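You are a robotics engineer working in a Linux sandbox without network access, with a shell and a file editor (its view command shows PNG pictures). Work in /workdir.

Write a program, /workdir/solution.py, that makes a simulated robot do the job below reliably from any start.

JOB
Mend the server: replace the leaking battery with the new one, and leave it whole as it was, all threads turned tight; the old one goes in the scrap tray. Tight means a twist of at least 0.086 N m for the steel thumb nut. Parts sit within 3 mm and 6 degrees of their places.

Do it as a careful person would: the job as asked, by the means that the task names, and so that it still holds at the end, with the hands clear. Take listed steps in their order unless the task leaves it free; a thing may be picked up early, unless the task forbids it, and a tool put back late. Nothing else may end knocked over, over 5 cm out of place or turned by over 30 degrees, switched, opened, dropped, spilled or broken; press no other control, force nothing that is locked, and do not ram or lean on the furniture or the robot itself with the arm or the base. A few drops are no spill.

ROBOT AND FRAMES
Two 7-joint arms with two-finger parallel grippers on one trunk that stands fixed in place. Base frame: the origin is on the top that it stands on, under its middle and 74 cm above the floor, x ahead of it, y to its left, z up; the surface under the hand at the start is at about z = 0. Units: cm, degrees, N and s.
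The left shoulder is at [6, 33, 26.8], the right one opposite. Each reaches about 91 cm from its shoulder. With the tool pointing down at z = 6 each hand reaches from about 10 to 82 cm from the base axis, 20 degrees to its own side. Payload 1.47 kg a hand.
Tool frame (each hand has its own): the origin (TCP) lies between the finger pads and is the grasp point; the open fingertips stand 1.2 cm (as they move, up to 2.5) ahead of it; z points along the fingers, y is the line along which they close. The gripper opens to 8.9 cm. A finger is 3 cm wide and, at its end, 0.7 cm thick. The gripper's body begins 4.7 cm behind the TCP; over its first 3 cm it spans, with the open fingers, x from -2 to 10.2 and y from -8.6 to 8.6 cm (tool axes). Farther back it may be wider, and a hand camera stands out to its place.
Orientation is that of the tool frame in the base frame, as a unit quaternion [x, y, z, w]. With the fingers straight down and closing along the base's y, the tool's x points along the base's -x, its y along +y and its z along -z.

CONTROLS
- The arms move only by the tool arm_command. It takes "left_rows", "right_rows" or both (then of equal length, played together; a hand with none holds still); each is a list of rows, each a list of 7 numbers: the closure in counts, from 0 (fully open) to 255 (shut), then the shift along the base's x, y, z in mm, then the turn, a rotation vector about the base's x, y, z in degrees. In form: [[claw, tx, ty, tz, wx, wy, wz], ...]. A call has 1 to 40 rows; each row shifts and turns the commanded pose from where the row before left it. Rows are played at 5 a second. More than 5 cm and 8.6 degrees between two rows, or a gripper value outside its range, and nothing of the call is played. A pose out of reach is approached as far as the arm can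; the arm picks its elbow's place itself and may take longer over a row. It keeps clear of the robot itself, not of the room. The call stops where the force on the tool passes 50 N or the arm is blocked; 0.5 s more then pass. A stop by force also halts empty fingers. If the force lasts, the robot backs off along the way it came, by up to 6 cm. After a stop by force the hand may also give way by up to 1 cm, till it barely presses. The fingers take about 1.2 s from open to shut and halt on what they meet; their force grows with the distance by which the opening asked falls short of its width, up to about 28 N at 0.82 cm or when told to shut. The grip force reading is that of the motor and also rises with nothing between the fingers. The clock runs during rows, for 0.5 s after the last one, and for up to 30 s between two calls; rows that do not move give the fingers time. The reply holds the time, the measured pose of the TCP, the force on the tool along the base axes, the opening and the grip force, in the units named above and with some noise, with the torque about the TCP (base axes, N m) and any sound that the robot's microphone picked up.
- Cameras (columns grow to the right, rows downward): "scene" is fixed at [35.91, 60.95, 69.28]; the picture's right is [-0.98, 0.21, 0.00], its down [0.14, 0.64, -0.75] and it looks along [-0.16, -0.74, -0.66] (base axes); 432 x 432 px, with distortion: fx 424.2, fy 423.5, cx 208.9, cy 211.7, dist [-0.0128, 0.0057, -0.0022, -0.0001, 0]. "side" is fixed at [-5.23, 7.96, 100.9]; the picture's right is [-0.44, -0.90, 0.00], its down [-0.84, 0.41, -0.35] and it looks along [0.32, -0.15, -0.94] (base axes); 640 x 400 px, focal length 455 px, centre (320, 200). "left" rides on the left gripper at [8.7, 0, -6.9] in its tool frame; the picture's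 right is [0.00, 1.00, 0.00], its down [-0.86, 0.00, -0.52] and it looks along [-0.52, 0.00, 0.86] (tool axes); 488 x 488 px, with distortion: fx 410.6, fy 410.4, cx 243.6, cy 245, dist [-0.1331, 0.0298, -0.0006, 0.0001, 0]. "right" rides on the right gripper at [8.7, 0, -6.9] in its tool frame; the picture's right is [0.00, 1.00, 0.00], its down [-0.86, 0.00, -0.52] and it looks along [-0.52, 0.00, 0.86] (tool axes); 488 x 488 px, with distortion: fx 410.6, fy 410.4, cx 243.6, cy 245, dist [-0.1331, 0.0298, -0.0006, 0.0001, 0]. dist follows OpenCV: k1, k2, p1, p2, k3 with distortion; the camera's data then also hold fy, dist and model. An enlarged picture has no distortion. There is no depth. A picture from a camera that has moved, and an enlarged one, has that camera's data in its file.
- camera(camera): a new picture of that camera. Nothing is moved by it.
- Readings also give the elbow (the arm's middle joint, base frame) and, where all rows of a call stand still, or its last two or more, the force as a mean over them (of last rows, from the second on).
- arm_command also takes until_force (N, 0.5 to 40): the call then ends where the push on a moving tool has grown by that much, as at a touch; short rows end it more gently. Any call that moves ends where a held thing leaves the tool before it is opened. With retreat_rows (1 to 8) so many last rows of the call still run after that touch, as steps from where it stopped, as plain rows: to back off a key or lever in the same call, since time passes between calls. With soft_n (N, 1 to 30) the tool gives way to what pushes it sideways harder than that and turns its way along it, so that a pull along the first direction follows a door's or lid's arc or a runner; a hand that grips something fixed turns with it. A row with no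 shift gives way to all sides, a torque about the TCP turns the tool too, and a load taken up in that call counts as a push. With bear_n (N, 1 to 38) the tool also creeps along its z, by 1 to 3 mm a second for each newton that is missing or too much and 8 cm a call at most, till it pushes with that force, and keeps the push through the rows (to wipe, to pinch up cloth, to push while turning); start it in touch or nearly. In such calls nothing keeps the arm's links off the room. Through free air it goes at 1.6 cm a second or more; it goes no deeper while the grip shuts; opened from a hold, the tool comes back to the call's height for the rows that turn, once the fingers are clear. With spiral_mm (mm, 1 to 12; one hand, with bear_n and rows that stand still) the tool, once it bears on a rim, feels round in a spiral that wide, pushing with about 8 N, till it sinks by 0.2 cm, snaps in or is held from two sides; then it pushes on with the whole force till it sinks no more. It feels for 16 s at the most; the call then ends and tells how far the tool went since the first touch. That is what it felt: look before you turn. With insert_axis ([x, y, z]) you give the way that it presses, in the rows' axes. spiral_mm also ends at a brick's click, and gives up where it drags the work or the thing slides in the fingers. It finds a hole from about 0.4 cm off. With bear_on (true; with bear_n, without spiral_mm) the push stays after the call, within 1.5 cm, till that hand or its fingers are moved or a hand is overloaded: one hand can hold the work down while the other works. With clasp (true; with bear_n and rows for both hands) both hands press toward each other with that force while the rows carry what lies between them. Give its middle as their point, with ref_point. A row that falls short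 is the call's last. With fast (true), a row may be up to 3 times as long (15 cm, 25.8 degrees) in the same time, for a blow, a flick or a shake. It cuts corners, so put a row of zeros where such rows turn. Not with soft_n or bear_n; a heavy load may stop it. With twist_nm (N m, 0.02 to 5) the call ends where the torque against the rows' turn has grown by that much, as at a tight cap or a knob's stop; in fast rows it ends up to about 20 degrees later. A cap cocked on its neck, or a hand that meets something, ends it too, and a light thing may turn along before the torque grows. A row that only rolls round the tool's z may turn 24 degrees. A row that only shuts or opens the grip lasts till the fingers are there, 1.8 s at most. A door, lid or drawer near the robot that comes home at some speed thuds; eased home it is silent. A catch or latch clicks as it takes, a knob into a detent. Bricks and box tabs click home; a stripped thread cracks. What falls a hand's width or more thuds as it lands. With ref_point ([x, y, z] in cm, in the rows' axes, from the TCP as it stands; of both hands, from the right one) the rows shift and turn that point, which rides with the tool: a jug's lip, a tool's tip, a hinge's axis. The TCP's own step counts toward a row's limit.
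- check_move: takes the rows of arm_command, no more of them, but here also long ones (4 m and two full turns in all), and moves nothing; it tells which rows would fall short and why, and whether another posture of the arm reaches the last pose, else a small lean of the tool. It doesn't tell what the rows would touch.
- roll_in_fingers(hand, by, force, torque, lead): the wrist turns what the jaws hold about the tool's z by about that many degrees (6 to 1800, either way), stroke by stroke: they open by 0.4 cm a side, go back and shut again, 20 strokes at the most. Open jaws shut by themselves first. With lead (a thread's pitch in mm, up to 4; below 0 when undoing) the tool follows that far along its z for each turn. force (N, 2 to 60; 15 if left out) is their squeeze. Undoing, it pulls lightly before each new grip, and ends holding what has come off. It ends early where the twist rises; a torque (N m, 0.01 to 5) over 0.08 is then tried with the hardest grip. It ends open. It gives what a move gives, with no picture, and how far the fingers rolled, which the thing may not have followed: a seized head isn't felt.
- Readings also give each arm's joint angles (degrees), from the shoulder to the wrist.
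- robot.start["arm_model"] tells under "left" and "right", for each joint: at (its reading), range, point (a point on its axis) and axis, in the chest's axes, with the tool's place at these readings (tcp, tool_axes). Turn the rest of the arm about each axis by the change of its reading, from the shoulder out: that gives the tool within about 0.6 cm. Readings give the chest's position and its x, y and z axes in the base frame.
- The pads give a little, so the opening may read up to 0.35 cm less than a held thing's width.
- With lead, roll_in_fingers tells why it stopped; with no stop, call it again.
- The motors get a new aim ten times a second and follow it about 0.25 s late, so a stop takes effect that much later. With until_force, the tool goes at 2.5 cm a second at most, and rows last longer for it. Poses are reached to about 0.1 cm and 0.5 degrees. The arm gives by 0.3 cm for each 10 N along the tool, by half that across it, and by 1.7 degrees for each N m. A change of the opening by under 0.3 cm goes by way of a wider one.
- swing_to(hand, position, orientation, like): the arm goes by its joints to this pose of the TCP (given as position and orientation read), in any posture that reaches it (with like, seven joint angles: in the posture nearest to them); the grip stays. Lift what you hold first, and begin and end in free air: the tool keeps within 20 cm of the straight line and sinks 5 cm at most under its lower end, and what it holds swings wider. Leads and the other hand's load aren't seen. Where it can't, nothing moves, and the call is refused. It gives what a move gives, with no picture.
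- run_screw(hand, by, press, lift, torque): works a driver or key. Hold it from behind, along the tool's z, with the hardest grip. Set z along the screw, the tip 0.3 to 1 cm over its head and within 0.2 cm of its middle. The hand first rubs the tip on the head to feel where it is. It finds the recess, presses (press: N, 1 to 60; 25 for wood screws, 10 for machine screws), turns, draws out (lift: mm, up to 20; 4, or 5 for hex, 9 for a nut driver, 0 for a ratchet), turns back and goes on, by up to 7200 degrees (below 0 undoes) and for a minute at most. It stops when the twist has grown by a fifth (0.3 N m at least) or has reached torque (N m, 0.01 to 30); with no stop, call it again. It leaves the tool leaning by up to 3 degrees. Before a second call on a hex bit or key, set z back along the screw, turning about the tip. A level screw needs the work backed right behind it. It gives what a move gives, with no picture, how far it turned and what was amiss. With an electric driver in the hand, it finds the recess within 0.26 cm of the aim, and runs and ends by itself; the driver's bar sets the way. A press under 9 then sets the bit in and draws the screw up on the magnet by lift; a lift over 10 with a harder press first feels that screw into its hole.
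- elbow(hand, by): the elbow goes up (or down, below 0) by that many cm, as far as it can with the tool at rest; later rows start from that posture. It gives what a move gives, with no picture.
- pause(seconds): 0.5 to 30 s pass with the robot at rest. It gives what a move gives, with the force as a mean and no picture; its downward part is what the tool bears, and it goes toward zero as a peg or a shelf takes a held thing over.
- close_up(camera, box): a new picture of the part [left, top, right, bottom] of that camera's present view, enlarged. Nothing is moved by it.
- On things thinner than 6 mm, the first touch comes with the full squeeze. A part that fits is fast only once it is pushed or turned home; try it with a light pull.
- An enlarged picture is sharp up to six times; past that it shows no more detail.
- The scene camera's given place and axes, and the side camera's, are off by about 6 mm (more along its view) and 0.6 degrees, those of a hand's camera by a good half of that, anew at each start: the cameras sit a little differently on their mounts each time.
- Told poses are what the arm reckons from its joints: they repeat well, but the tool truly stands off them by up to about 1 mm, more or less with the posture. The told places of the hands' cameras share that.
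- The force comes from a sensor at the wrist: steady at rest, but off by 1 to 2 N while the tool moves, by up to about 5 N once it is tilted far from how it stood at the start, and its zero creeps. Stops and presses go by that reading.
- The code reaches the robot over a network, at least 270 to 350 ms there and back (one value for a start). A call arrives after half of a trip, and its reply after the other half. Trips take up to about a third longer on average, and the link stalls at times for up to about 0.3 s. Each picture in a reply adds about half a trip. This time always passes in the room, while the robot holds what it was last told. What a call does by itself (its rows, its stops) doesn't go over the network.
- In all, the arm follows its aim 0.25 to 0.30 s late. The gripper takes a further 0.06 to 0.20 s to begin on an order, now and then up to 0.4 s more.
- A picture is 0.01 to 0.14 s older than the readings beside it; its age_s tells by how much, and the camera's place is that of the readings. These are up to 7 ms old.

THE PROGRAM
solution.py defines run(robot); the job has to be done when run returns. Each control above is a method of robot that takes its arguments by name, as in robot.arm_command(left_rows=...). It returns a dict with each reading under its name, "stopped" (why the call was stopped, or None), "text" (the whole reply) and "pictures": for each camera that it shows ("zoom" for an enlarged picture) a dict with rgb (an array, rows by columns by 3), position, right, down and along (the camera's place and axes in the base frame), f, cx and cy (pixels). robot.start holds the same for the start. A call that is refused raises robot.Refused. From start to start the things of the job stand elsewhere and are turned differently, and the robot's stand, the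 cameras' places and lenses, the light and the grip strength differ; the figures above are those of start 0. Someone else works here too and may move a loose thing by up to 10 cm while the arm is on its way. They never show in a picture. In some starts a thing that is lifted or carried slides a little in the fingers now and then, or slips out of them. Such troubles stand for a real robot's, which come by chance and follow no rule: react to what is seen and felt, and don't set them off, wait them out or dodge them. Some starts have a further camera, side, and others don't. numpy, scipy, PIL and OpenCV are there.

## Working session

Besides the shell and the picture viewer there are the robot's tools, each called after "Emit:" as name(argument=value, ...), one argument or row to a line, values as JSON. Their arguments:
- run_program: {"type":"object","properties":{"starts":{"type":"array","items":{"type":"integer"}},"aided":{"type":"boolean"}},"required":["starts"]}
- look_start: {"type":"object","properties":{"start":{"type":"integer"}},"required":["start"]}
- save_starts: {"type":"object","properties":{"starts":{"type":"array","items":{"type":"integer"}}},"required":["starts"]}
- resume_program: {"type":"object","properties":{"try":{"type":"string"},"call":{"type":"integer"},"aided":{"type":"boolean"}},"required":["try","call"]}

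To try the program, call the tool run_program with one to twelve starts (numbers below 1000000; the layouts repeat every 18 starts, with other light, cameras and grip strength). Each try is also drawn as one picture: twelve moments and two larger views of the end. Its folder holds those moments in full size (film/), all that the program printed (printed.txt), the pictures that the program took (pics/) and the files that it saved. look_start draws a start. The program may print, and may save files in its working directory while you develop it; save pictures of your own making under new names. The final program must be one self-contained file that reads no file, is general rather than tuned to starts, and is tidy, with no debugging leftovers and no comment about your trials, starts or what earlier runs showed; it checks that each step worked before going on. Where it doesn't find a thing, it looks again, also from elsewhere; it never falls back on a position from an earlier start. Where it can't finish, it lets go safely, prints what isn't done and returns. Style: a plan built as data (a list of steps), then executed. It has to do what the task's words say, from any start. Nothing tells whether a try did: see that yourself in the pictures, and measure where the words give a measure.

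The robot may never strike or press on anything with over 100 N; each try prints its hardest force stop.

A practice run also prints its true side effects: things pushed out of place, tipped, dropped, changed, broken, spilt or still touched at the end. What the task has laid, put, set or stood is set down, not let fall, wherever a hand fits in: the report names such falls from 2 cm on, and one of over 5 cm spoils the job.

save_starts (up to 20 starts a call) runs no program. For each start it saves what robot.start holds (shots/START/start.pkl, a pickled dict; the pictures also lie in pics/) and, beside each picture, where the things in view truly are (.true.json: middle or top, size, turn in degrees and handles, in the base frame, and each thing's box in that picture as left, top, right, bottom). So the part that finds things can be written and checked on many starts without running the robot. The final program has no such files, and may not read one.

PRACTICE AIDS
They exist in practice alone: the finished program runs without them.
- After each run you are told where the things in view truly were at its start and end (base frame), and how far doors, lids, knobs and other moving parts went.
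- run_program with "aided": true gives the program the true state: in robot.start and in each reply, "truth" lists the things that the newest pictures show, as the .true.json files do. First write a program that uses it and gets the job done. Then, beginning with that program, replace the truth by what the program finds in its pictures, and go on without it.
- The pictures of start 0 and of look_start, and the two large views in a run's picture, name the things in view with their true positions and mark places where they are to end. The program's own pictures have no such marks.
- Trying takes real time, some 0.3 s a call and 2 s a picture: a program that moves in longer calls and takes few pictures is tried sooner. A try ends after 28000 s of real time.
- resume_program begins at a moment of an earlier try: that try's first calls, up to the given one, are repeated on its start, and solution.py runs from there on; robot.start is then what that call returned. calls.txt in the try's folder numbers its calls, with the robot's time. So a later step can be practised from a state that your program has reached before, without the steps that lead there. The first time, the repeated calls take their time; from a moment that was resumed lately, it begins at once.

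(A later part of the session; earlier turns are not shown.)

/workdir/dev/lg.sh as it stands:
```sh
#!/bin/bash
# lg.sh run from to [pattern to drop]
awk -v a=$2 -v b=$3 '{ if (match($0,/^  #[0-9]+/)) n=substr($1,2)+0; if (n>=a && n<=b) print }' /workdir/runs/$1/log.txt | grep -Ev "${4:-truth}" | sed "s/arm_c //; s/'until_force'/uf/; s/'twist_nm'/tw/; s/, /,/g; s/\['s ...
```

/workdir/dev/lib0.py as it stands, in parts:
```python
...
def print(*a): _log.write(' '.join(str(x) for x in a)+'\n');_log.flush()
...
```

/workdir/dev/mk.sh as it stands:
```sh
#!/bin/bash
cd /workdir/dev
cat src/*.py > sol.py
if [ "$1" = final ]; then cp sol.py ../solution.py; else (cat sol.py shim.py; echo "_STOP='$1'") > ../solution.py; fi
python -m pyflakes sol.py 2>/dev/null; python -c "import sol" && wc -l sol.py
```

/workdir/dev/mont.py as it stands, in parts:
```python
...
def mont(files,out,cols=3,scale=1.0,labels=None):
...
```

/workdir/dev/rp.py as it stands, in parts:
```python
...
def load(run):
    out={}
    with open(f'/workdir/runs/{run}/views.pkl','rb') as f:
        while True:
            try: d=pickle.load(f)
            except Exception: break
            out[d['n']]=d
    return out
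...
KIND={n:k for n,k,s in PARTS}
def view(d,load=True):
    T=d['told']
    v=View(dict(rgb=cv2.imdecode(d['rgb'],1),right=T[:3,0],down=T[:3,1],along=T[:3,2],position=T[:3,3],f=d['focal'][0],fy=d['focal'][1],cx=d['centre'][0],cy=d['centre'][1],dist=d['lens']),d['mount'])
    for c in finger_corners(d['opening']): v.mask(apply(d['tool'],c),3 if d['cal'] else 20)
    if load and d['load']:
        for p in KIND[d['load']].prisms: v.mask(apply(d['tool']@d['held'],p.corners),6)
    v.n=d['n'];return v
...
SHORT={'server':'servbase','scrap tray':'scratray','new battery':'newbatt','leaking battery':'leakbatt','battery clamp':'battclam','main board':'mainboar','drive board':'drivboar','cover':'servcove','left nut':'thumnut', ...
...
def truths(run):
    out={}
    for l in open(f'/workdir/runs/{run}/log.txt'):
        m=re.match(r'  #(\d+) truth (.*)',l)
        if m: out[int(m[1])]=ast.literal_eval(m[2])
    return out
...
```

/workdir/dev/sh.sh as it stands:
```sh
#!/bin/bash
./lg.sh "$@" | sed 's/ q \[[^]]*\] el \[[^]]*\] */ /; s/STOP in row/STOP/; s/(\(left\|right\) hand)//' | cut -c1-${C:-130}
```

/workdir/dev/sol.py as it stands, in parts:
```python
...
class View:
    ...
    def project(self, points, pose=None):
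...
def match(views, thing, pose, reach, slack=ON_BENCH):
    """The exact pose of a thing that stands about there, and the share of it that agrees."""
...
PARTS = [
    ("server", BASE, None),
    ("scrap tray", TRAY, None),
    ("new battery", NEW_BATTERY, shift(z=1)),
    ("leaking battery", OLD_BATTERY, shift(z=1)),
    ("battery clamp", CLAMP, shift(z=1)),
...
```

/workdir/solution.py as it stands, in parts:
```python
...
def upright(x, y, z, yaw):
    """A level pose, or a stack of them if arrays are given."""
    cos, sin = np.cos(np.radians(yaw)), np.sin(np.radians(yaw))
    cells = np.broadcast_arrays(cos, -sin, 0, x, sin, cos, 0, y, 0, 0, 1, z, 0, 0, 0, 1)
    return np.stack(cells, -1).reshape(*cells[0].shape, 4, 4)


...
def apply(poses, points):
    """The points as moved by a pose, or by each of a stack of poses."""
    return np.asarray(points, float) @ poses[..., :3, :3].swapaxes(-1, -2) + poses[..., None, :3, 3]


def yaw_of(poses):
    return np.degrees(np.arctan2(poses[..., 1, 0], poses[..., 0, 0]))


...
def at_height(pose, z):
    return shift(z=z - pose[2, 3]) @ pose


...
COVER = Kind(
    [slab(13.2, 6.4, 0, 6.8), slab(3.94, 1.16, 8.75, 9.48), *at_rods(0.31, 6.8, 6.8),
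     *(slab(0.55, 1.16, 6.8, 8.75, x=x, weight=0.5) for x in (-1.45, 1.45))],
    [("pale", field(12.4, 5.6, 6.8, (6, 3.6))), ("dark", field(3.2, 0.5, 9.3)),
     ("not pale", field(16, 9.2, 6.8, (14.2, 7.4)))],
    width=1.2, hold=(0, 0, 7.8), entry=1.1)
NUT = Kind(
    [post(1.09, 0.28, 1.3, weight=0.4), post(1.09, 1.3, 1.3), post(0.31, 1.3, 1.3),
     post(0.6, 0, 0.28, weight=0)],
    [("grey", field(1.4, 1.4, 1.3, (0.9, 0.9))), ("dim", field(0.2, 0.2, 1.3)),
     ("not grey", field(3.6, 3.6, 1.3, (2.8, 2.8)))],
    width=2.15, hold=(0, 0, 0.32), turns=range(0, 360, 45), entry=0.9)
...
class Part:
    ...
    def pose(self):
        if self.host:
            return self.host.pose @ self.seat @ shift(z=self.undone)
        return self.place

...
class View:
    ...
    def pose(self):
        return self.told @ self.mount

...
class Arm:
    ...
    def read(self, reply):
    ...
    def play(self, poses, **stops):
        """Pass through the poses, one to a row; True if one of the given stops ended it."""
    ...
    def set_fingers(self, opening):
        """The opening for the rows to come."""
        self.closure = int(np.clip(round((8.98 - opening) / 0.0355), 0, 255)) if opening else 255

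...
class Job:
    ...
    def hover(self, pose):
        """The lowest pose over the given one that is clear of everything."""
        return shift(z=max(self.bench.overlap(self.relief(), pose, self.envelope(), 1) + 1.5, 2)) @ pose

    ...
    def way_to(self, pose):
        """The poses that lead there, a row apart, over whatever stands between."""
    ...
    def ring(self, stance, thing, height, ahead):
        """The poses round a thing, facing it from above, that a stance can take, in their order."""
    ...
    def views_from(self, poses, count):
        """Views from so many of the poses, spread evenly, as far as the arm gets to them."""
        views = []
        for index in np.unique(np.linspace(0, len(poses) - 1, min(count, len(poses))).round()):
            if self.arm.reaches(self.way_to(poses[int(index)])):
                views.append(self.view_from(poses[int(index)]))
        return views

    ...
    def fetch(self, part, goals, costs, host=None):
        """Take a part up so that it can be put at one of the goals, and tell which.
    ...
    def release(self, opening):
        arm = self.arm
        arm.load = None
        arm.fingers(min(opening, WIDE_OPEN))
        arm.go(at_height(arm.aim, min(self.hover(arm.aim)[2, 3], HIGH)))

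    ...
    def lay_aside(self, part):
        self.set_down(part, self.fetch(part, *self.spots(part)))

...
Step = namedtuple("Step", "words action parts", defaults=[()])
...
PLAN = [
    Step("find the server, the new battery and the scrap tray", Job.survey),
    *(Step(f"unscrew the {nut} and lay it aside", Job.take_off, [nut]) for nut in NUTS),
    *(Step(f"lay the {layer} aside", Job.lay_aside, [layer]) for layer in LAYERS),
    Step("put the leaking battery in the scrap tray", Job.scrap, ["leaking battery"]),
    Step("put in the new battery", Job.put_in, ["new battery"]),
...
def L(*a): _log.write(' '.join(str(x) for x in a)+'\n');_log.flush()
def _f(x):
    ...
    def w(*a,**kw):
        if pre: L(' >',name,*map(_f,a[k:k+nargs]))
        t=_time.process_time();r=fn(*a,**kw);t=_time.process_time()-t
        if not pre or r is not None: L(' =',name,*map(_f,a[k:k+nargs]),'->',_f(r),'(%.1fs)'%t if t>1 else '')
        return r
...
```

```bash
cd /workdir/dev; cat > drop1.py <<'E'

# ======== dev: collect pictures of dropped parts
_rng=np.random.default_rng()
_sd=Job.set_down
_NAMES={'new battery':'new battery','leaking battery':'leaking battery','battery clamp':'battery clamp','main board':'main board','drive board':'drive board','cover':'server cover','left nut':'steel thumb nut','right nut':'steel thumb nut'}
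def _drop(s,part,path,k):
    arm=s.arm
    if k>30: arm.play(path[:k-20]);path=path[k-20:];k=20
    rows=arm.rows(path[:k+3]);arm.set_fingers(part.kind.width+1.5)
    for r in rows[arm.side+'_rows'][k:]: r[0]=arm.closure
    arm.read(s.robot.arm_command(**rows));arm.aim=arm.tool;part.place=at_height(upright(*arm.tool[:3,3],yaw_of(arm.tool@arm.held)),0);arm.load=None
    L('DROP',part.name,_f(part.place));s.release(5)
    s.views_from(s.ring(s.stance,part,27,7),4)
    t=s.robot.camera(camera=arm.side)['truth'];t=t['things'] if isinstance(t,dict) else t
    twins=[p.pose for p in s.parts.values() if p.kind is part.kind and p is not part]
    c=[o for o in t if o['name']==_NAMES[part.name] and 'centre' in o and all(norm(w[:2,3]-o['centre'][:2])>1 for w in twins)]
    if not c: print('DROP',part.name,'unseen');return
    o=c[0];loc=apply(inv(s.server.pose),[o['centre']])[0];print('DROP',part.name,apply(inv(s.server.pose),[part.place[:3,3]])[0,:2].round(0),'->',loc.round(1),o['tilt'])
    part.place=upright(*o['centre'][:2],0,o['yaw'])
    s.views_from(s.ring(s.stance,part,17,6)[::-1],4)
    if abs(loc[0])<6.6 and abs(loc[1])<3.5 and part.kind is not NUT: raise SystemExit
def _setdown(s,part,goal):
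    if _rng.random()>(0.3 if part.kind is COVER else 0.8): return _sd(s,part,goal)
    path=s.way_to(s.hover(goal@inv(s.arm.held)));d=_rng.uniform(1.5,8)
    k=next((i for i,p in enumerate(path) if norm(p[:2,3]-s.arm.aim[:2,3])>d),len(path)-3)
    _drop(s,part,path,max(k-1,0))
Job.set_down=_setdown
def _scrap(s,part): s.lay_aside(part)
PLAN[7]=Step('drop leaking',_scrap,['leaking battery'])
def _newdrop(s,part):
    s.fetch(part,(s.server.pose@part.seat)[None],np.zeros(1),s.server)
    path=s.way_to(s.hover(s.server.pose@part.seat@inv(s.arm.held)));d=_rng.uniform(1.5,8)
    k=next((i for i,p in enumerate(path) if norm(p[:2,3]-path[-1][:2,3])<d),len(path)-3)
    _drop(s,part,path,max(k-1,0))
PLAN[8]=Step('drop new',_newdrop,['new battery'])
del PLAN[9:]
ATTEMPTS=2
E
./mk.sh ""; cat drop1.py >> ../solution.py
```

```text
1488 sol.py
```

Emit:
run_program(
  starts=[36,37,38,39,40,42,43,44,45,46,49,52],
  aided=true,
)

```text
start 36: the program ran to its end; ended at 857 s after 492 calls; force stops 0; side effects: none; picture: runs/021_start36/film.png
truly, at the start (base frame, cm): server base middle [16.5, -2.4, 4.4], turned -122.0 degrees; new battery middle [34.8, -3.1, 1.0], turned 162.0 degrees; main board middle [16.5, -2.4, 4.9], turned -122.0 degrees; server cover middle [16.5, -2.4, 5.7], turned -122.0 degrees; steel thumb nut middle [19.4, 2.3, 8.5], turned -122.0 degrees; steel thumb nut middle [13.6, -7.1, 8.5], turned -122.0 degrees; leaking battery middle [16.5, -2.4, 2.0], turned -122.0 degrees; scrap tray top [27.5, -28.9, 0.3], turned -9.0 degrees; server leaflet middle [60.4, 0.4, 13.3], turned -95.0 degrees; scrap tray middle [27.5, -28.9, 1.5], turned -9.0 degrees; box file middle [64.5, -60.0, 18.0], turned -90.0 degrees; coffee mug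 middle [47.0, 37.0, 4.8], turned 168.0 degrees
truly, at the end (base frame, cm): server base middle [16.4, -2.3, 4.4], turned -122.0 degrees; new battery middle [23.4, 2.7, 2.3], turned -139.0 degrees; battery clamp middle [19.6, -5.3, 1.9], turned -121.0 degrees; main board middle [23.3, -6.7, 2.5], turned -120.0 degrees; drive board middle [25.6, -7.0, 0.9], turned -119.0 degrees; server cover middle [30.0, 17.7, 4.7], turned -30.0 degrees; steel thumb nut middle [27.3, 21.5, 7.5], turned 176.0 degrees; steel thumb nut middle [21.1, -8.4, 0.7], turned 81.0 degrees; leaking battery middle [19.8, -5.9, 3.9], turned -87.0 degrees; scrap tray top [27.5, -28.9, 0.3], turned -9.0 degrees; scrap tray middle [27.5, -28.9, 1.5], turned -9.0 degrees; server leaflet middle [60.4, 0.4, 13.3], turned -95.0 degrees
DROP left nut [-3.  3.] -> [-4.3  1.9  8.5] 0
DROP right nut [4. 7.] -> [3.4 4.3 1. ] 90
DROP drive board [2. 6.] -> [-0.7  8.6  0.9] 180
DROP main board [ 1. 12.] -> [-0.   7.4  2.5] 8
DROP battery clamp [1. 9.] -> [0.7 3.6 2.3] 46
DROP leaking battery [1. 9.] -> [1.  4.7 3.9] 4
DROP new battery [-0. -0.] -> [-7.9  3.3  2.3] 25
The server is mended.
setbacks: [] cpu 16 wall 843

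start 37: the program ran to its end; ended at 431 s after 234 calls; force stops 0; side effects: none; picture: runs/021_start37/film.png
truly, at the start (base frame, cm): server base middle [30.1, 20.5, 4.4], turned -127.0 degrees; new battery middle [18.3, 11.0, 1.0], turned -60.0 degrees; main board middle [30.1, 20.5, 4.9], turned -127.0 degrees; server cover middle [30.1, 20.5, 5.7], turned -127.0 degrees; steel thumb nut middle [33.4, 24.9, 8.5], turned -127.0 degrees; steel thumb nut middle [26.8, 16.1, 8.5], turned -127.0 degrees; scrap tray top [16.5, -12.4, 0.3], turned 36.0 degrees; coffee mug middle [47.1, 57.0, 4.8], turned 168.0 degrees; server leaflet middle [54.8, 25.2, 13.3], turned -89.0 degrees; scrap tray middle [16.5, -12.4, 1.5], turned 36.0 degrees
truly, at the end (base frame, cm): server base middle [29.9, 20.7, 4.4], turned -124.0 degrees; new battery middle [18.3, 11.0, 1.0], turned -60.0 degrees; main board middle [29.9, 20.6, 4.9], turned -124.0 degrees; drive board middle [29.9, 20.6, 6.8], turned -124.0 degrees; server cover middle [30.4, 20.2, 6.7], turned -124.0 degrees; steel thumb nut middle [37.2, 19.1, 0.7], turned 61.0 degrees; steel thumb nut middle [36.1, 10.6, 0.7], turned -65.0 degrees; scrap tray top [16.5, -12.4, 0.3], turned 36.0 degrees; server leaflet middle [54.8, 25.2, 13.3], turned -89.0 degrees; scrap tray middle [16.5, -12.4, 1.5], turned 36.0 degrees
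DROP left nut [-4.  3.] -> [-4.8  2.4  8.5] 0
DROP cover [0. 4.] -> [0.1 0.8 6.7] 16
setbacks: [] cpu 10 wall 527

start 38: the program ran to its end; ended at 465 s after 258 calls; force stops 0; side effects: none; picture: runs/021_start38/film.png
truly, at the start (base frame, cm): server base middle [17.4, 11.0, 4.4], turned -142.0 degrees; new battery middle [30.2, 9.6, 1.0], turned -100.0 degrees; main board middle [17.4, 11.0, 4.9], turned -142.0 degrees; server cover middle [17.4, 11.0, 5.7], turned -142.0 degrees; steel thumb nut middle [21.8, 14.4, 8.5], turned -142.0 degrees; steel thumb nut middle [13.1, 7.6, 8.5], turned -142.0 degrees; scrap tray top [21.4, -26.1, 0.3], turned 31.0 degrees; server leaflet middle [56.4, -4.8, 13.3], turned -83.0 degrees; coffee mug middle [47.1, 47.0, 4.8], turned 168.0 degrees; scrap tray middle [21.4, -26.1, 1.5], turned 31.0 degrees
truly, at the end (base frame, cm): server base middle [17.5, 10.9, 4.4], turned -142.0 degrees; new battery middle [30.2, 9.6, 1.0], turned -100.0 degrees; battery clamp middle [17.5, 10.9, 2.4], turned -142.0 degrees; main board middle [17.5, 10.9, 4.9], turned -142.0 degrees; drive board middle [17.5, 10.9, 6.8], turned -142.0 degrees; server cover middle [19.1, 8.9, 7.4], turned -142.0 degrees; steel thumb nut middle [22.0, 25.0, 0.7], turned -67.0 degrees; steel thumb nut middle [18.5, 4.4, 0.7], turned 96.0 degrees; leaking battery middle [17.4, 11.0, 2.0], turned -142.0 degrees; scrap tray top [21.4, -26.1, 0.3], turned 31.0 degrees; scrap tray middle [21.4, -26.1, 1.5], turned 31.0 degrees; server leaflet middle [56.4, -4.8, 13.3], turned -83.0 degrees
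DROP right nut [3. 7.] -> [3.2 5.8 0.7] 0
DROP cover [-1.  9.] -> [-0.1  2.6  7.4] 40
setbacks: [] cpu 11 wall 579

start 39: the program ran to its end; ended at 493 s after 274 calls; force stops 0; side effects: none; picture: runs/021_start39/film.png
truly, at the start (base frame, cm): server base middle [31.1, 16.3, 4.4], turned -109.0 degrees; new battery middle [29.2, 1.0, 1.0], turned -53.0 degrees; main board middle [31.1, 16.3, 4.9], turned -109.0 degrees; server cover middle [31.1, 16.3, 5.7], turned -109.0 degrees; steel thumb nut middle [32.9, 21.5, 8.5], turned -109.0 degrees; steel thumb nut middle [29.3, 11.1, 8.5], turned -109.0 degrees; server leaflet middle [62.5, -0.3, 13.3], turned -91.0 degrees
truly, at the end (base frame, cm): server base middle [31.2, 16.3, 4.4], turned -110.0 degrees; new battery middle [29.2, 1.0, 1.0], turned -53.0 degrees; battery clamp middle [31.3, 16.3, 2.4], turned -110.0 degrees; main board middle [31.3, 16.3, 4.9], turned -110.0 degrees; drive board middle [31.3, 16.3, 6.8], turned -110.0 degrees; server cover middle [32.5, 19.7, 7.6], turned -110.0 degrees; steel thumb nut middle [37.1, 15.4, 0.7], turned 33.0 degrees; steel thumb nut middle [32.6, 3.3, 0.7], turned 57.0 degrees; leaking battery middle [31.2, 16.2, 2.0], turned -110.0 degrees; scrap tray top [24.9, -24.7, 0.3], turned 21.0 degrees; coffee mug middle [47.0, 47.0, 4.8], turned 168.0 degrees; server leaflet middle [62.5, -0.3, 13.3], turned -91.0 degrees
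DROP left nut [-0.  7.] -> [-1.2  5.9  0.7] 0
DROP right nut [6. 9.] -> [11.6  5.7  0.7] 0
DROP cover [-7.  1.] -> [-3.7 -0.   7.6] 26
setbacks: [] cpu 11 wall 564

start 40: the program ran to its end; ended at 494 s after 257 calls; force stops 0; side effects: none; picture: runs/021_start40/film.png
truly, at the start (base frame, cm): server base middle [26.2, -25.9, 4.4], turned -73.0 degrees; new battery middle [9.4, -18.7, 1.0], turned 9.0 degrees; server cover middle [26.2, -25.9, 5.7], turned -73.0 degrees; steel thumb nut middle [24.6, -20.6, 8.5], turned -73.0 degrees; steel thumb nut middle [27.8, -31.2, 8.5], turned -73.0 degrees; server leaflet middle [52.1, -25.7, 13.3], turned -106.0 degrees; coffee mug middle [42.1, 22.0, 4.8], turned 168.0 degrees; scrap tray middle [16.5, -48.8, 1.5], turned -6.0 degrees
truly, at the end (base frame, cm): server base middle [26.2, -26.0, 4.4], turned -73.0 degrees; new battery middle [9.4, -18.7, 1.0], turned 9.0 degrees; drive board middle [26.2, -26.0, 6.8], turned -73.0 degrees; server cover middle [26.2, -26.0, 5.7], turned -73.0 degrees; steel thumb nut middle [36.8, -17.7, 0.7], turned 24.0 degrees; steel thumb nut middle [28.5, -27.7, 8.9], turned -159.0 degrees; scrap tray top [16.5, -48.8, 0.3], turned -6.0 degrees; server leaflet middle [52.1, -25.7, 13.3], turned -106.0 degrees
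DROP left nut [-6. 10.] -> [-4.8 12.5  0.7] 180
DROP right nut [-5.  4.] -> [2.1 1.5 8.9] 90
Stopped: the fingers met something on their way to the cover. Not done: lay the cover aside; lay the drive board aside; lay the main board aside; lay the battery clamp aside; drop leaking; drop new.
setbacks: ['#240 the fingers met something on their way to the cover', '#253 the fingers met something on their way to the cover'] cpu 12 wall 583

start 42: the program ran to its end; ended at 555 s after 320 calls; force stops 0; side effects: none; picture: runs/021_start42/film.png
truly, at the start (base frame, cm): server base middle [31.3, 13.9, 4.4], turned -50.0 degrees; new battery middle [12.0, 6.1, 1.0], turned -144.0 degrees; main board middle [31.3, 13.9, 4.9], turned -50.0 degrees; server cover middle [31.3, 13.9, 5.7], turned -50.0 degrees; steel thumb nut middle [27.8, 18.1, 8.5], turned -50.0 degrees; steel thumb nut middle [34.9, 9.7, 8.5], turned -50.0 degrees; scrap tray top [22.0, -24.1, 0.3], turned -26.0 degrees; server leaflet middle [52.6, 3.2, 13.3], turned -84.0 degrees; coffee mug middle [47.1, 47.0, 4.8], turned 168.0 degrees; scrap tray middle [22.0, -24.1, 1.5], turned -26.0 degrees
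truly, at the end (base frame, cm): server base middle [31.4, 14.0, 4.4], turned -50.0 degrees; new battery middle [12.0, 6.1, 1.0], turned -144.0 degrees; battery clamp middle [31.4, 14.0, 2.4], turned -50.0 degrees; main board middle [31.4, 14.0, 4.9], turned -50.0 degrees; drive board middle [31.9, 11.6, 6.5], turned -81.0 degrees; server cover middle [35.1, 34.7, 4.7], turned -11.0 degrees; steel thumb nut middle [24.0, 3.9, 0.7], turned -95.0 degrees; steel thumb nut middle [33.2, 3.5, 0.7], turned 121.0 degrees; leaking battery middle [31.4, 14.0, 2.0], turned -50.0 degrees; scrap tray top [22.0, -24.1, 0.3], turned -26.0 degrees; server leaflet middle [52.6, 3.2, 13.3], turned -84.0 degrees; scrap tray middle [22.0, -24.1, 1.5], turned -26.0 degrees; coffee mug middle [47.1, 47.0, 4.8], turned 168.0 degrees
DROP right nut [11. -8.] -> [ 9.2 -5.4  0.7] 0
DROP cover [-3.  5.] -> [-13.4  16.1   4.7] 180
DROP drive board [ 5. -3.] -> [ 2.1 -1.2  6.6] 4
setbacks: [] cpu 12 wall 671

start 43: the program ran to its end; ended at 580 s after 322 calls; force stops 0; side effects: none; picture: runs/021_start43/film.png
truly, at the start (base frame, cm): server base middle [27.2, 17.0, 4.4], turned -143.0 degrees; new battery middle [24.7, -2.7, 1.0], turned -42.0 degrees; server cover middle [27.2, 17.0, 5.7], turned -143.0 degrees; steel thumb nut middle [31.5, 20.4, 8.5], turned -143.0 degrees; steel thumb nut middle [22.8, 13.7, 8.5], turned -143.0 degrees; scrap tray top [16.6, -15.8, 0.3], turned 10.0 degrees; server leaflet middle [51.9, 13.0, 13.3], turned -76.0 degrees; coffee mug middle [47.1, 52.0, 4.8], turned 168.0 degrees; scrap tray middle [16.6, -15.8, 1.5], turned 10.0 degrees
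truly, at the end (base frame, cm): server base middle [27.3, 17.1, 4.4], turned -143.0 degrees; new battery middle [24.7, -2.7, 1.0], turned -42.0 degrees; battery clamp middle [27.3, 17.1, 2.4], turned -143.0 degrees; main board middle [27.2, 17.2, 4.9], turned -143.0 degrees; drive board middle [35.1, 24.1, 3.9], turned -102.0 degrees; server cover middle [31.3, 10.7, 4.1], turned -145.0 degrees; steel thumb nut middle [36.9, 9.1, 0.7], turned 95.0 degrees; steel thumb nut middle [32.2, 7.1, 0.7], turned -117.0 degrees; scrap tray top [16.6, -15.8, 0.3], turned 10.0 degrees; server leaflet middle [51.9, 13.0, 13.3], turned -76.0 degrees; scrap tray middle [16.6, -15.8, 1.5], turned 10.0 degrees
DROP left nut [-4.  3.] -> [-4.6  2.8  8.5] 0
DROP cover [ 2. 11.] -> [0.7 7.5 4.1] 78
DROP drive board [-8.  1.] -> [-10.3  -0.7   4. ] 32
Stopped: the fingers met something on their way to the main board. Not done: lay the main board aside; lay the battery clamp aside; drop leaking; drop new.
setbacks: ['#289 the server is not where it was', '#318 the fingers met something on their way to the main board'] cpu 13 wall 669

start 44: the program ran to its end; ended at 376 s after 177 calls; force stops 0; side effects: none; picture: runs/021_start44/film.png
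truly, at the start (base frame, cm): server base middle [16.7, -7.3, 4.4], turned -168.0 degrees; new battery middle [31.2, -13.3, 1.0], turned 166.0 degrees; main board middle [16.7, -7.3, 4.9], turned -168.0 degrees; server cover middle [16.7, -7.3, 5.7], turned -168.0 degrees; steel thumb nut middle [22.1, -6.2, 8.5], turned -168.0 degrees; steel thumb nut middle [11.3, -8.4, 8.5], turned -168.0 degrees; leaking battery middle [16.7, -7.3, 2.0], turned -168.0 degrees; scrap tray top [28.8, -24.2, 0.3], turned -15.0 degrees; server leaflet middle [52.9, -15.5, 13.3], turned -76.0 degrees; box file middle [64.5, -70.0, 18.0], turned -90.0 degrees; coffee mug middle [47.0, 27.0, 4.8], turned 168.0 degrees; scrap tray middle [28.8, -24.2, 1.5], turned -15.0 degrees
truly, at the end (base frame, cm): server base middle [16.7, -7.3, 4.4], turned -167.0 degrees; new battery middle [31.2, -13.3, 1.0], turned 166.0 degrees; main board middle [16.7, -7.3, 4.9], turned -167.0 degrees; server cover middle [16.7, -7.3, 5.7], turned -167.0 degrees; steel thumb nut middle [22.0, 4.8, 0.7], turned 54.0 degrees; steel thumb nut middle [12.2, -7.2, 8.9], turned 147.0 degrees; leaking battery middle [16.7, -7.3, 2.0], turned -167.0 degrees; scrap tray top [28.8, -24.2, 0.3], turned -15.0 degrees; server leaflet middle [52.9, -15.5, 13.3], turned -76.0 degrees; coffee mug middle [47.0, 27.0, 4.8], turned 168.0 degrees; scrap tray middle [28.8, -24.2, 1.5], turned -15.0 degrees
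Stopped: the left arm did not get there. Not done: unscrew the right nut and lay it aside; lay the cover aside; lay the drive board aside; lay the main board aside; lay the battery clamp aside; drop leaking; drop new.
setbacks: ['#168 the right nut slipped out of the fingers', '#173 the left arm did not get there'] cpu 10 wall 508

start 45: the program ran to its end; ended at 452 s after 248 calls; force stops 0; side effects: none; picture: runs/021_start45/film.png
truly, at the start (base frame, cm): server base middle [31.7, 22.6, 4.4], turned -78.0 degrees; new battery middle [21.7, 9.7, 1.0], turned 83.0 degrees; main board middle [31.7, 22.6, 4.9], turned -78.0 degrees; server cover middle [31.7, 22.6, 5.7], turned -78.0 degrees; steel thumb nut middle [30.6, 28.0, 8.5], turned -78.0 degrees; steel thumb nut middle [32.8, 17.2, 8.5], turned -78.0 degrees; scrap tray top [16.0, -15.5, 0.3], turned -37.0 degrees; server leaflet middle [52.6, 15.7, 13.3], turned -96.0 degrees; coffee mug middle [47.1, 57.0, 4.8], turned 168.0 degrees; scrap tray middle [16.0, -15.5, 1.5], turned -37.0 degrees
truly, at the end (base frame, cm): server base middle [31.5, 22.4, 4.4], turned -78.0 degrees; new battery middle [21.7, 9.7, 1.0], turned 83.0 degrees; main board middle [31.5, 22.4, 4.9], turned -78.0 degrees; server cover middle [31.6, 22.4, 5.7], turned -79.0 degrees; steel thumb nut middle [30.4, 27.8, 9.0], turned 153.0 degrees; steel thumb nut middle [32.6, 17.0, 9.0], turned 170.0 degrees; scrap tray top [16.0, -15.5, 0.3], turned -37.0 degrees; server leaflet middle [52.6, 15.7, 13.3], turned -96.0 degrees; scrap tray middle [16.0, -15.5, 1.5], turned -37.0 degrees
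DROP left nut [-3.  5.] -> [-5.5 -0.1  9. ] 0
DROP right nut [1. 3.] -> [ 5.5 -0.   9. ] 0
Stopped: the cover sticks. Not done: lay the cover aside; lay the drive board aside; lay the main board aside; lay the battery clamp aside; drop leaking; drop new.
setbacks: ['#229 the cover sticks', '#244 the cover sticks'] cpu 11 wall 543

start 46: the program ran to its end; ended at 569 s after 317 calls; force stops 0; side effects: none; picture: runs/021_start46/film.png
truly, at the start (base frame, cm): server base middle [34.4, -20.3, 4.4], turned -11.0 degrees; new battery middle [28.4, -9.9, 1.0], turned 117.0 degrees; main board middle [34.4, -20.3, 4.9], turned -11.0 degrees; server cover middle [34.4, -20.3, 5.7], turned -11.0 degrees; steel thumb nut middle [29.0, -19.3, 8.5], turned -11.0 degrees; steel thumb nut middle [39.8, -21.3, 8.5], turned -11.0 degrees; leaking battery middle [34.4, -20.3, 2.0], turned -11.0 degrees; scrap tray top [24.8, -36.0, 0.3], turned -21.0 degrees; server leaflet middle [56.5, -16.8, 13.3], turned -94.0 degrees; coffee mug middle [47.1, 27.0, 4.8], turned 168.0 degrees; scrap tray middle [24.8, -36.0, 1.5], turned -21.0 degrees; box file middle [64.5, -70.0, 18.0], turned -90.0 degrees
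truly, at the end (base frame, cm): server base middle [34.1, -20.2, 4.4], turned -11.0 degrees; new battery middle [28.3, -9.9, 1.0], turned 117.0 degrees; battery clamp middle [34.1, -20.2, 2.4], turned -11.0 degrees; main board middle [33.4, -20.0, 9.5], turned -15.0 degrees; drive board middle [35.0, -12.6, 2.1], turned 0.0 degrees; server cover middle [30.0, 9.8, 4.7], turned 1.0 degrees; steel thumb nut middle [34.6, -13.8, 0.7], turned 84.0 degrees; steel thumb nut middle [38.1, -6.2, 0.7], turned -105.0 degrees; leaking battery middle [34.1, -20.2, 2.0], turned -11.0 degrees; scrap tray top [24.8, -36.0, 0.3], turned -21.0 degrees; scrap tray middle [24.8, -36.0, 1.5], turned -21.0 degrees; server leaflet middle [56.5, -16.8, 13.3], turned -94.0 degrees
DROP left nut [-1.  7.] -> [-1.1  6.3  0.7] 0
DROP drive board [-6.  1.] -> [-0.5  7.5  2.2] 12
DROP main board [-5.  0.] -> [-0.7 -0.   9.6] 3
setbacks: [] cpu 12 wall 675

start 49: the program ran to its end; ended at 479 s after 262 calls; force stops 0; side effects: none; picture: runs/021_start49/film.png
truly, at the start (base frame, cm): server base middle [36.0, 13.0, 4.4], turned -145.0 degrees; new battery middle [27.2, 0.0, 1.0], turned 128.0 degrees; main board middle [36.0, 13.0, 4.9], turned -145.0 degrees; server cover middle [36.0, 13.0, 5.7], turned -145.0 degrees; steel thumb nut middle [40.5, 16.2, 8.5], turned -145.0 degrees; steel thumb nut middle [31.5, 9.9, 8.5], turned -145.0 degrees; leaking battery middle [36.0, 13.0, 2.0], turned -145.0 degrees; scrap tray top [26.1, -23.1, 0.3], turned 11.0 degrees; server leaflet middle [57.4, -5.2, 13.3], turned -93.0 degrees; coffee mug middle [47.1, 47.0, 4.8], turned 168.0 degrees; scrap tray middle [26.1, -23.1, 1.5], turned 11.0 degrees
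truly, at the end (base frame, cm): server base middle [36.0, 13.0, 4.4], turned -145.0 degrees; new battery middle [27.2, 0.0, 1.0], turned 128.0 degrees; main board middle [36.0, 13.1, 4.9], turned -145.0 degrees; server cover middle [36.0, 13.1, 5.7], turned -145.0 degrees; steel thumb nut middle [44.4, 1.0, 0.7], turned 28.0 degrees; steel thumb nut middle [31.5, 9.9, 9.0], turned 92.0 degrees; leaking battery middle [36.0, 13.0, 2.0], turned -145.0 degrees; scrap tray top [26.1, -23.1, 0.3], turned 11.0 degrees; server leaflet middle [57.4, -5.2, 13.3], turned -93.0 degrees; scrap tray middle [26.1, -23.1, 1.5], turned 11.0 degrees
DROP left nut [-1.  5.] -> [ 0.1 14.7  0.7] 180
DROP right nut [ 1. -4.] -> [5.5 0.  9. ] 0
Stopped: the cover sticks. Not done: lay the cover aside; lay the drive board aside; lay the main board aside; lay the battery clamp aside; drop leaking; drop new.
setbacks: ['#244 the cover sticks', '#258 the cover sticks'] cpu 11 wall 559

start 52: the program ran to its end; ended at 541 s after 299 calls; force stops 0; side effects: none; picture: runs/021_start52/film.png
truly, at the start (base frame, cm): server base middle [16.7, 0.5, 4.4], turned -106.0 degrees; new battery middle [26.4, -10.0, 1.0], turned -95.0 degrees; main board middle [16.7, 0.5, 4.9], turned -106.0 degrees; server cover middle [16.7, 0.5, 5.7], turned -106.0 degrees; steel thumb nut middle [18.2, 5.8, 8.5], turned -106.0 degrees; steel thumb nut middle [15.2, -4.8, 8.5], turned -106.0 degrees; scrap tray top [24.4, -24.3, 0.3], turned -20.0 degrees; server leaflet middle [56.3, -12.2, 13.3], turned -99.0 degrees; scrap tray middle [24.4, -24.3, 1.5], turned -20.0 degrees
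truly, at the end (base frame, cm): server base middle [16.6, 0.6, 4.4], turned -105.0 degrees; new battery middle [26.4, -10.0, 1.0], turned -95.0 degrees; battery clamp middle [16.6, 0.6, 2.4], turned -105.0 degrees; main board middle [16.6, 0.6, 4.9], turned -105.0 degrees; drive board middle [16.6, 0.6, 6.8], turned -105.0 degrees; server cover middle [32.0, 18.7, 4.7], turned -60.0 degrees; steel thumb nut middle [32.2, 24.3, 7.5], turned 174.0 degrees; steel thumb nut middle [22.1, -2.3, 0.7], turned 87.0 degrees; scrap tray top [24.4, -24.3, 0.3], turned -20.0 degrees; scrap tray middle [24.4, -24.3, 1.5], turned -20.0 degrees; server leaflet middle [56.3, -12.2, 13.3], turned -99.0 degrees
DROP left nut [-4.  5.] -> [-4.8  2.8  8.5] 0
DROP right nut [-1.  9.] -> [1.5 6.  0.7] 0
DROP drive board [-1.  5.] -> [0.2 0.  6.9] 0
setbacks: [] cpu 12 wall 661
```

```bash
cd /workdir/dev; W=600 C=420 ./sh.sh 021_start44 165 174 'sightings|colour_share|truth' | tail -14;  W=600 C=200 ./sh.sh 018_start9 193 196 'sightings|colour_share|truth'; cat > t13.py <<'E'
# drop dataset
from rp import *
import os
def drops(r):
    L=open(f'/workdir/runs/{r}/log.txt').read().split('\n');D=load(r);T=truths(r);out=[];n=0;cur=None
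    for l in L:
        m=re.match(r'  #(\d+)',l)
        if m: n=int(m[1])
        m=re.match(r'DROP (.*) <|!! SETBACK the (.*) slipped',l)
        if m: cur=dict(run=r,name=m[1] or m[2],views=[],truth=[]);out.append(cur)
        elif l.startswith(('== STEP',' = fit')): cur=None
        elif cur is not None and ' truth ' in l and n in D: cur['views'].append(D[n]);cur['truth']+=T[n]
    for c in out:
        if c['views']:
            others=[p[0] if not p[1] else c['views'][0]['parts']['server'][0]@dict((a,s) for a,_,s in PARTS)[k] for k,p in c['views'][0]['parts'].items() if k!=c['name'] and KIND[k] is KIND[c['name']]]
            t=[t for t in c['truth'] if t[0]==SHORT[c['name']] and all(norm(o[:2,3]-t[1][:2])>1 for o in others)]
            c['truth']=t[0] if t else None
    return [c for c in out if c['views']]
if __name__=='__main__':
    A=[c for r in sorted(os.listdir('../runs')) if r[:3] in sys.argv[1:] for c in drops(r)]
    pickle.dump(A,open('drops.pkl','wb'))
    print([(i,c['name'][-8:],len(c['views']),c['truth'] and c['truth'][3]) for i,c in enumerate(A)])
    ims=[]
    for i,c in enumerate(A):
        if c['truth'] and (c['truth'][3]>2 or c['truth'][1][2]>5):
            v=view(c['views'][-2],False);u=v.project(np.array(c['truth'][1]));h=int(410*(9 if 'nut' not in c['name'] else 3)/norm(v.pose[:3,3]-c['truth'][1]))
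            im=cv2.resize(cv2.getRectSubPix(v.rgb.astype(np.uint8),(2*h,2*h),tuple(u)),(200,200),interpolation=cv2.INTER_CUBIC);ims.append((im,i))
    mont([a for a,_ in ims],'../view/a.png',7,1,[b for _,b in ims])
E
python t13.py 018 020 021
```

```text
  #165 t352 l 13  <11.46 -8.45 11.14 y177.7 t-0.1,0.0> w 3.04 F [0.2,-0.1,-0.5] Tz -0.01 
  #166 t356 l 13  <11.39 -8.54 11.16 y68.1 t-0.1,0.2> w 2.08 F [-2.4,-2.2,0.2] Tz 0.0 
  #167 t359 l 9 {uf: 2.5} <11.48 -8.42 11.89 y67.8 t-0.3,0.1> w 2.08 F [-0.1,-0.6,-0.4] Tz -0.01 
  #168 t360 l 3  <11.45 -8.40 14.90 y67.8 t-0.3,0.1> w 0.23 F [-0.3,-0.2,0.2] Tz -0.01 
!! SETBACK the right nut slipped out of the fingers
 > recover
  #169 t362 l 1  <11.45 -8.41 14.86 y67.8 t-0.3,0.1> w 1.2 F [0.1,-0.4,-0.1] Tz -0.01 
  #170 t363 l 1  <11.45 -8.46 16.88 y67.8 t-0.2,0.1> w 1.2 F [-0.3,-0.4,-0.6] Tz -0.01 
 > find right nut
 > adopt leftN
  #173 t369 l 22  <12.84 -13.43 24.27 y-39.8 t0.2,0.2> w 8.84 F [-0.3,-0.4,-0.2] Tz -0.02 STOP 18 : the arm was blocked (arm near the other arm); the commanded pose is now the mea 
!! SETBACK the left arm did not get there
 > give_up
  #174 t370 l 1  <12.84 -13.42 24.26 y-39.7 t0.2,0.2> w 8.84 F [-0.2,-0.5,-0.1] Tz -0.02 
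  #193 t399 l 1  <31.57 22.53 8.95 y-78.0 t0.1,-0.4> w 2.2 F [1.9,0.4,0.3] Tz -0.01 
  #194 t402 l 8 {uf: 5} <31.49 22.44 12.05 y-78.0 t0.3,-0.1> w 2.2 F [-0.4,0.5,-0.3] Tz 0.01 
 > set_down drive board <30.00 -3.54 0.00 y180.0 t0.0,0.0>
 > poise <30.00 -3.54 0.00 y180.0 t0.0,0.0> 2.20
  #196 t407 l 19  <30.04 -3.55 4.96 y-179.5 t-0.3,-0.3> w 0.0 F [-0.3,0.5,0.0] Tz 0.01 STOP 19 : the held thing left the tool; the commanded pose is now the measured one ['heard: thud']
!! SETBACK the drive board slipped out of the fingers
 > recover
[(0, 've board', 4, 0), (1, 'left nut', 4, 90), (2, 've board', 4, 180), (3, 'ry clamp', 4, 0), (4, 'left nut', 8, 0), (5, 'ight nut', 8, 90), (6, 've board', 8, 180), (7, 'in board', 8, 8), (8, 'ry clamp', 8, 46), (9, ' battery', 8, 4), (10, ' battery', 8, 25), (11, 'left nut', 8, 0), (12, 'cover', 8, 16), (13, 'ight nut', 8, 0), (14, 'cover', 8, 40), (15, 'left nut', 8, 0), (16, 'ight nut', 8, 0), (17, 'cover', 8, 26), (18, 'left nut', 8, 180), (19, 'ight nut', 8, 90), (20, 'ight nut', 8, 0), (21, 'cover', 8, 180), (22, 've board', 8, 4), (23, 'left nut', 8, 0), (24, 'cover', 8, 78), (25, 've board', 8, 32), (26, 'left nut', 8, 0), (27, 'ight nut', 8, 0), (28, 'left nut', 8, 0), (29, 've board', 8, 12), (30, 'in board', 8, 3), (31, 'left nut', 8, 180), (32, 'ight nut', 8, 0), (33, 'left nut', 8, 0), (34, 'ight nut', 8, 0), (35, 've board', 8, 0)]
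```

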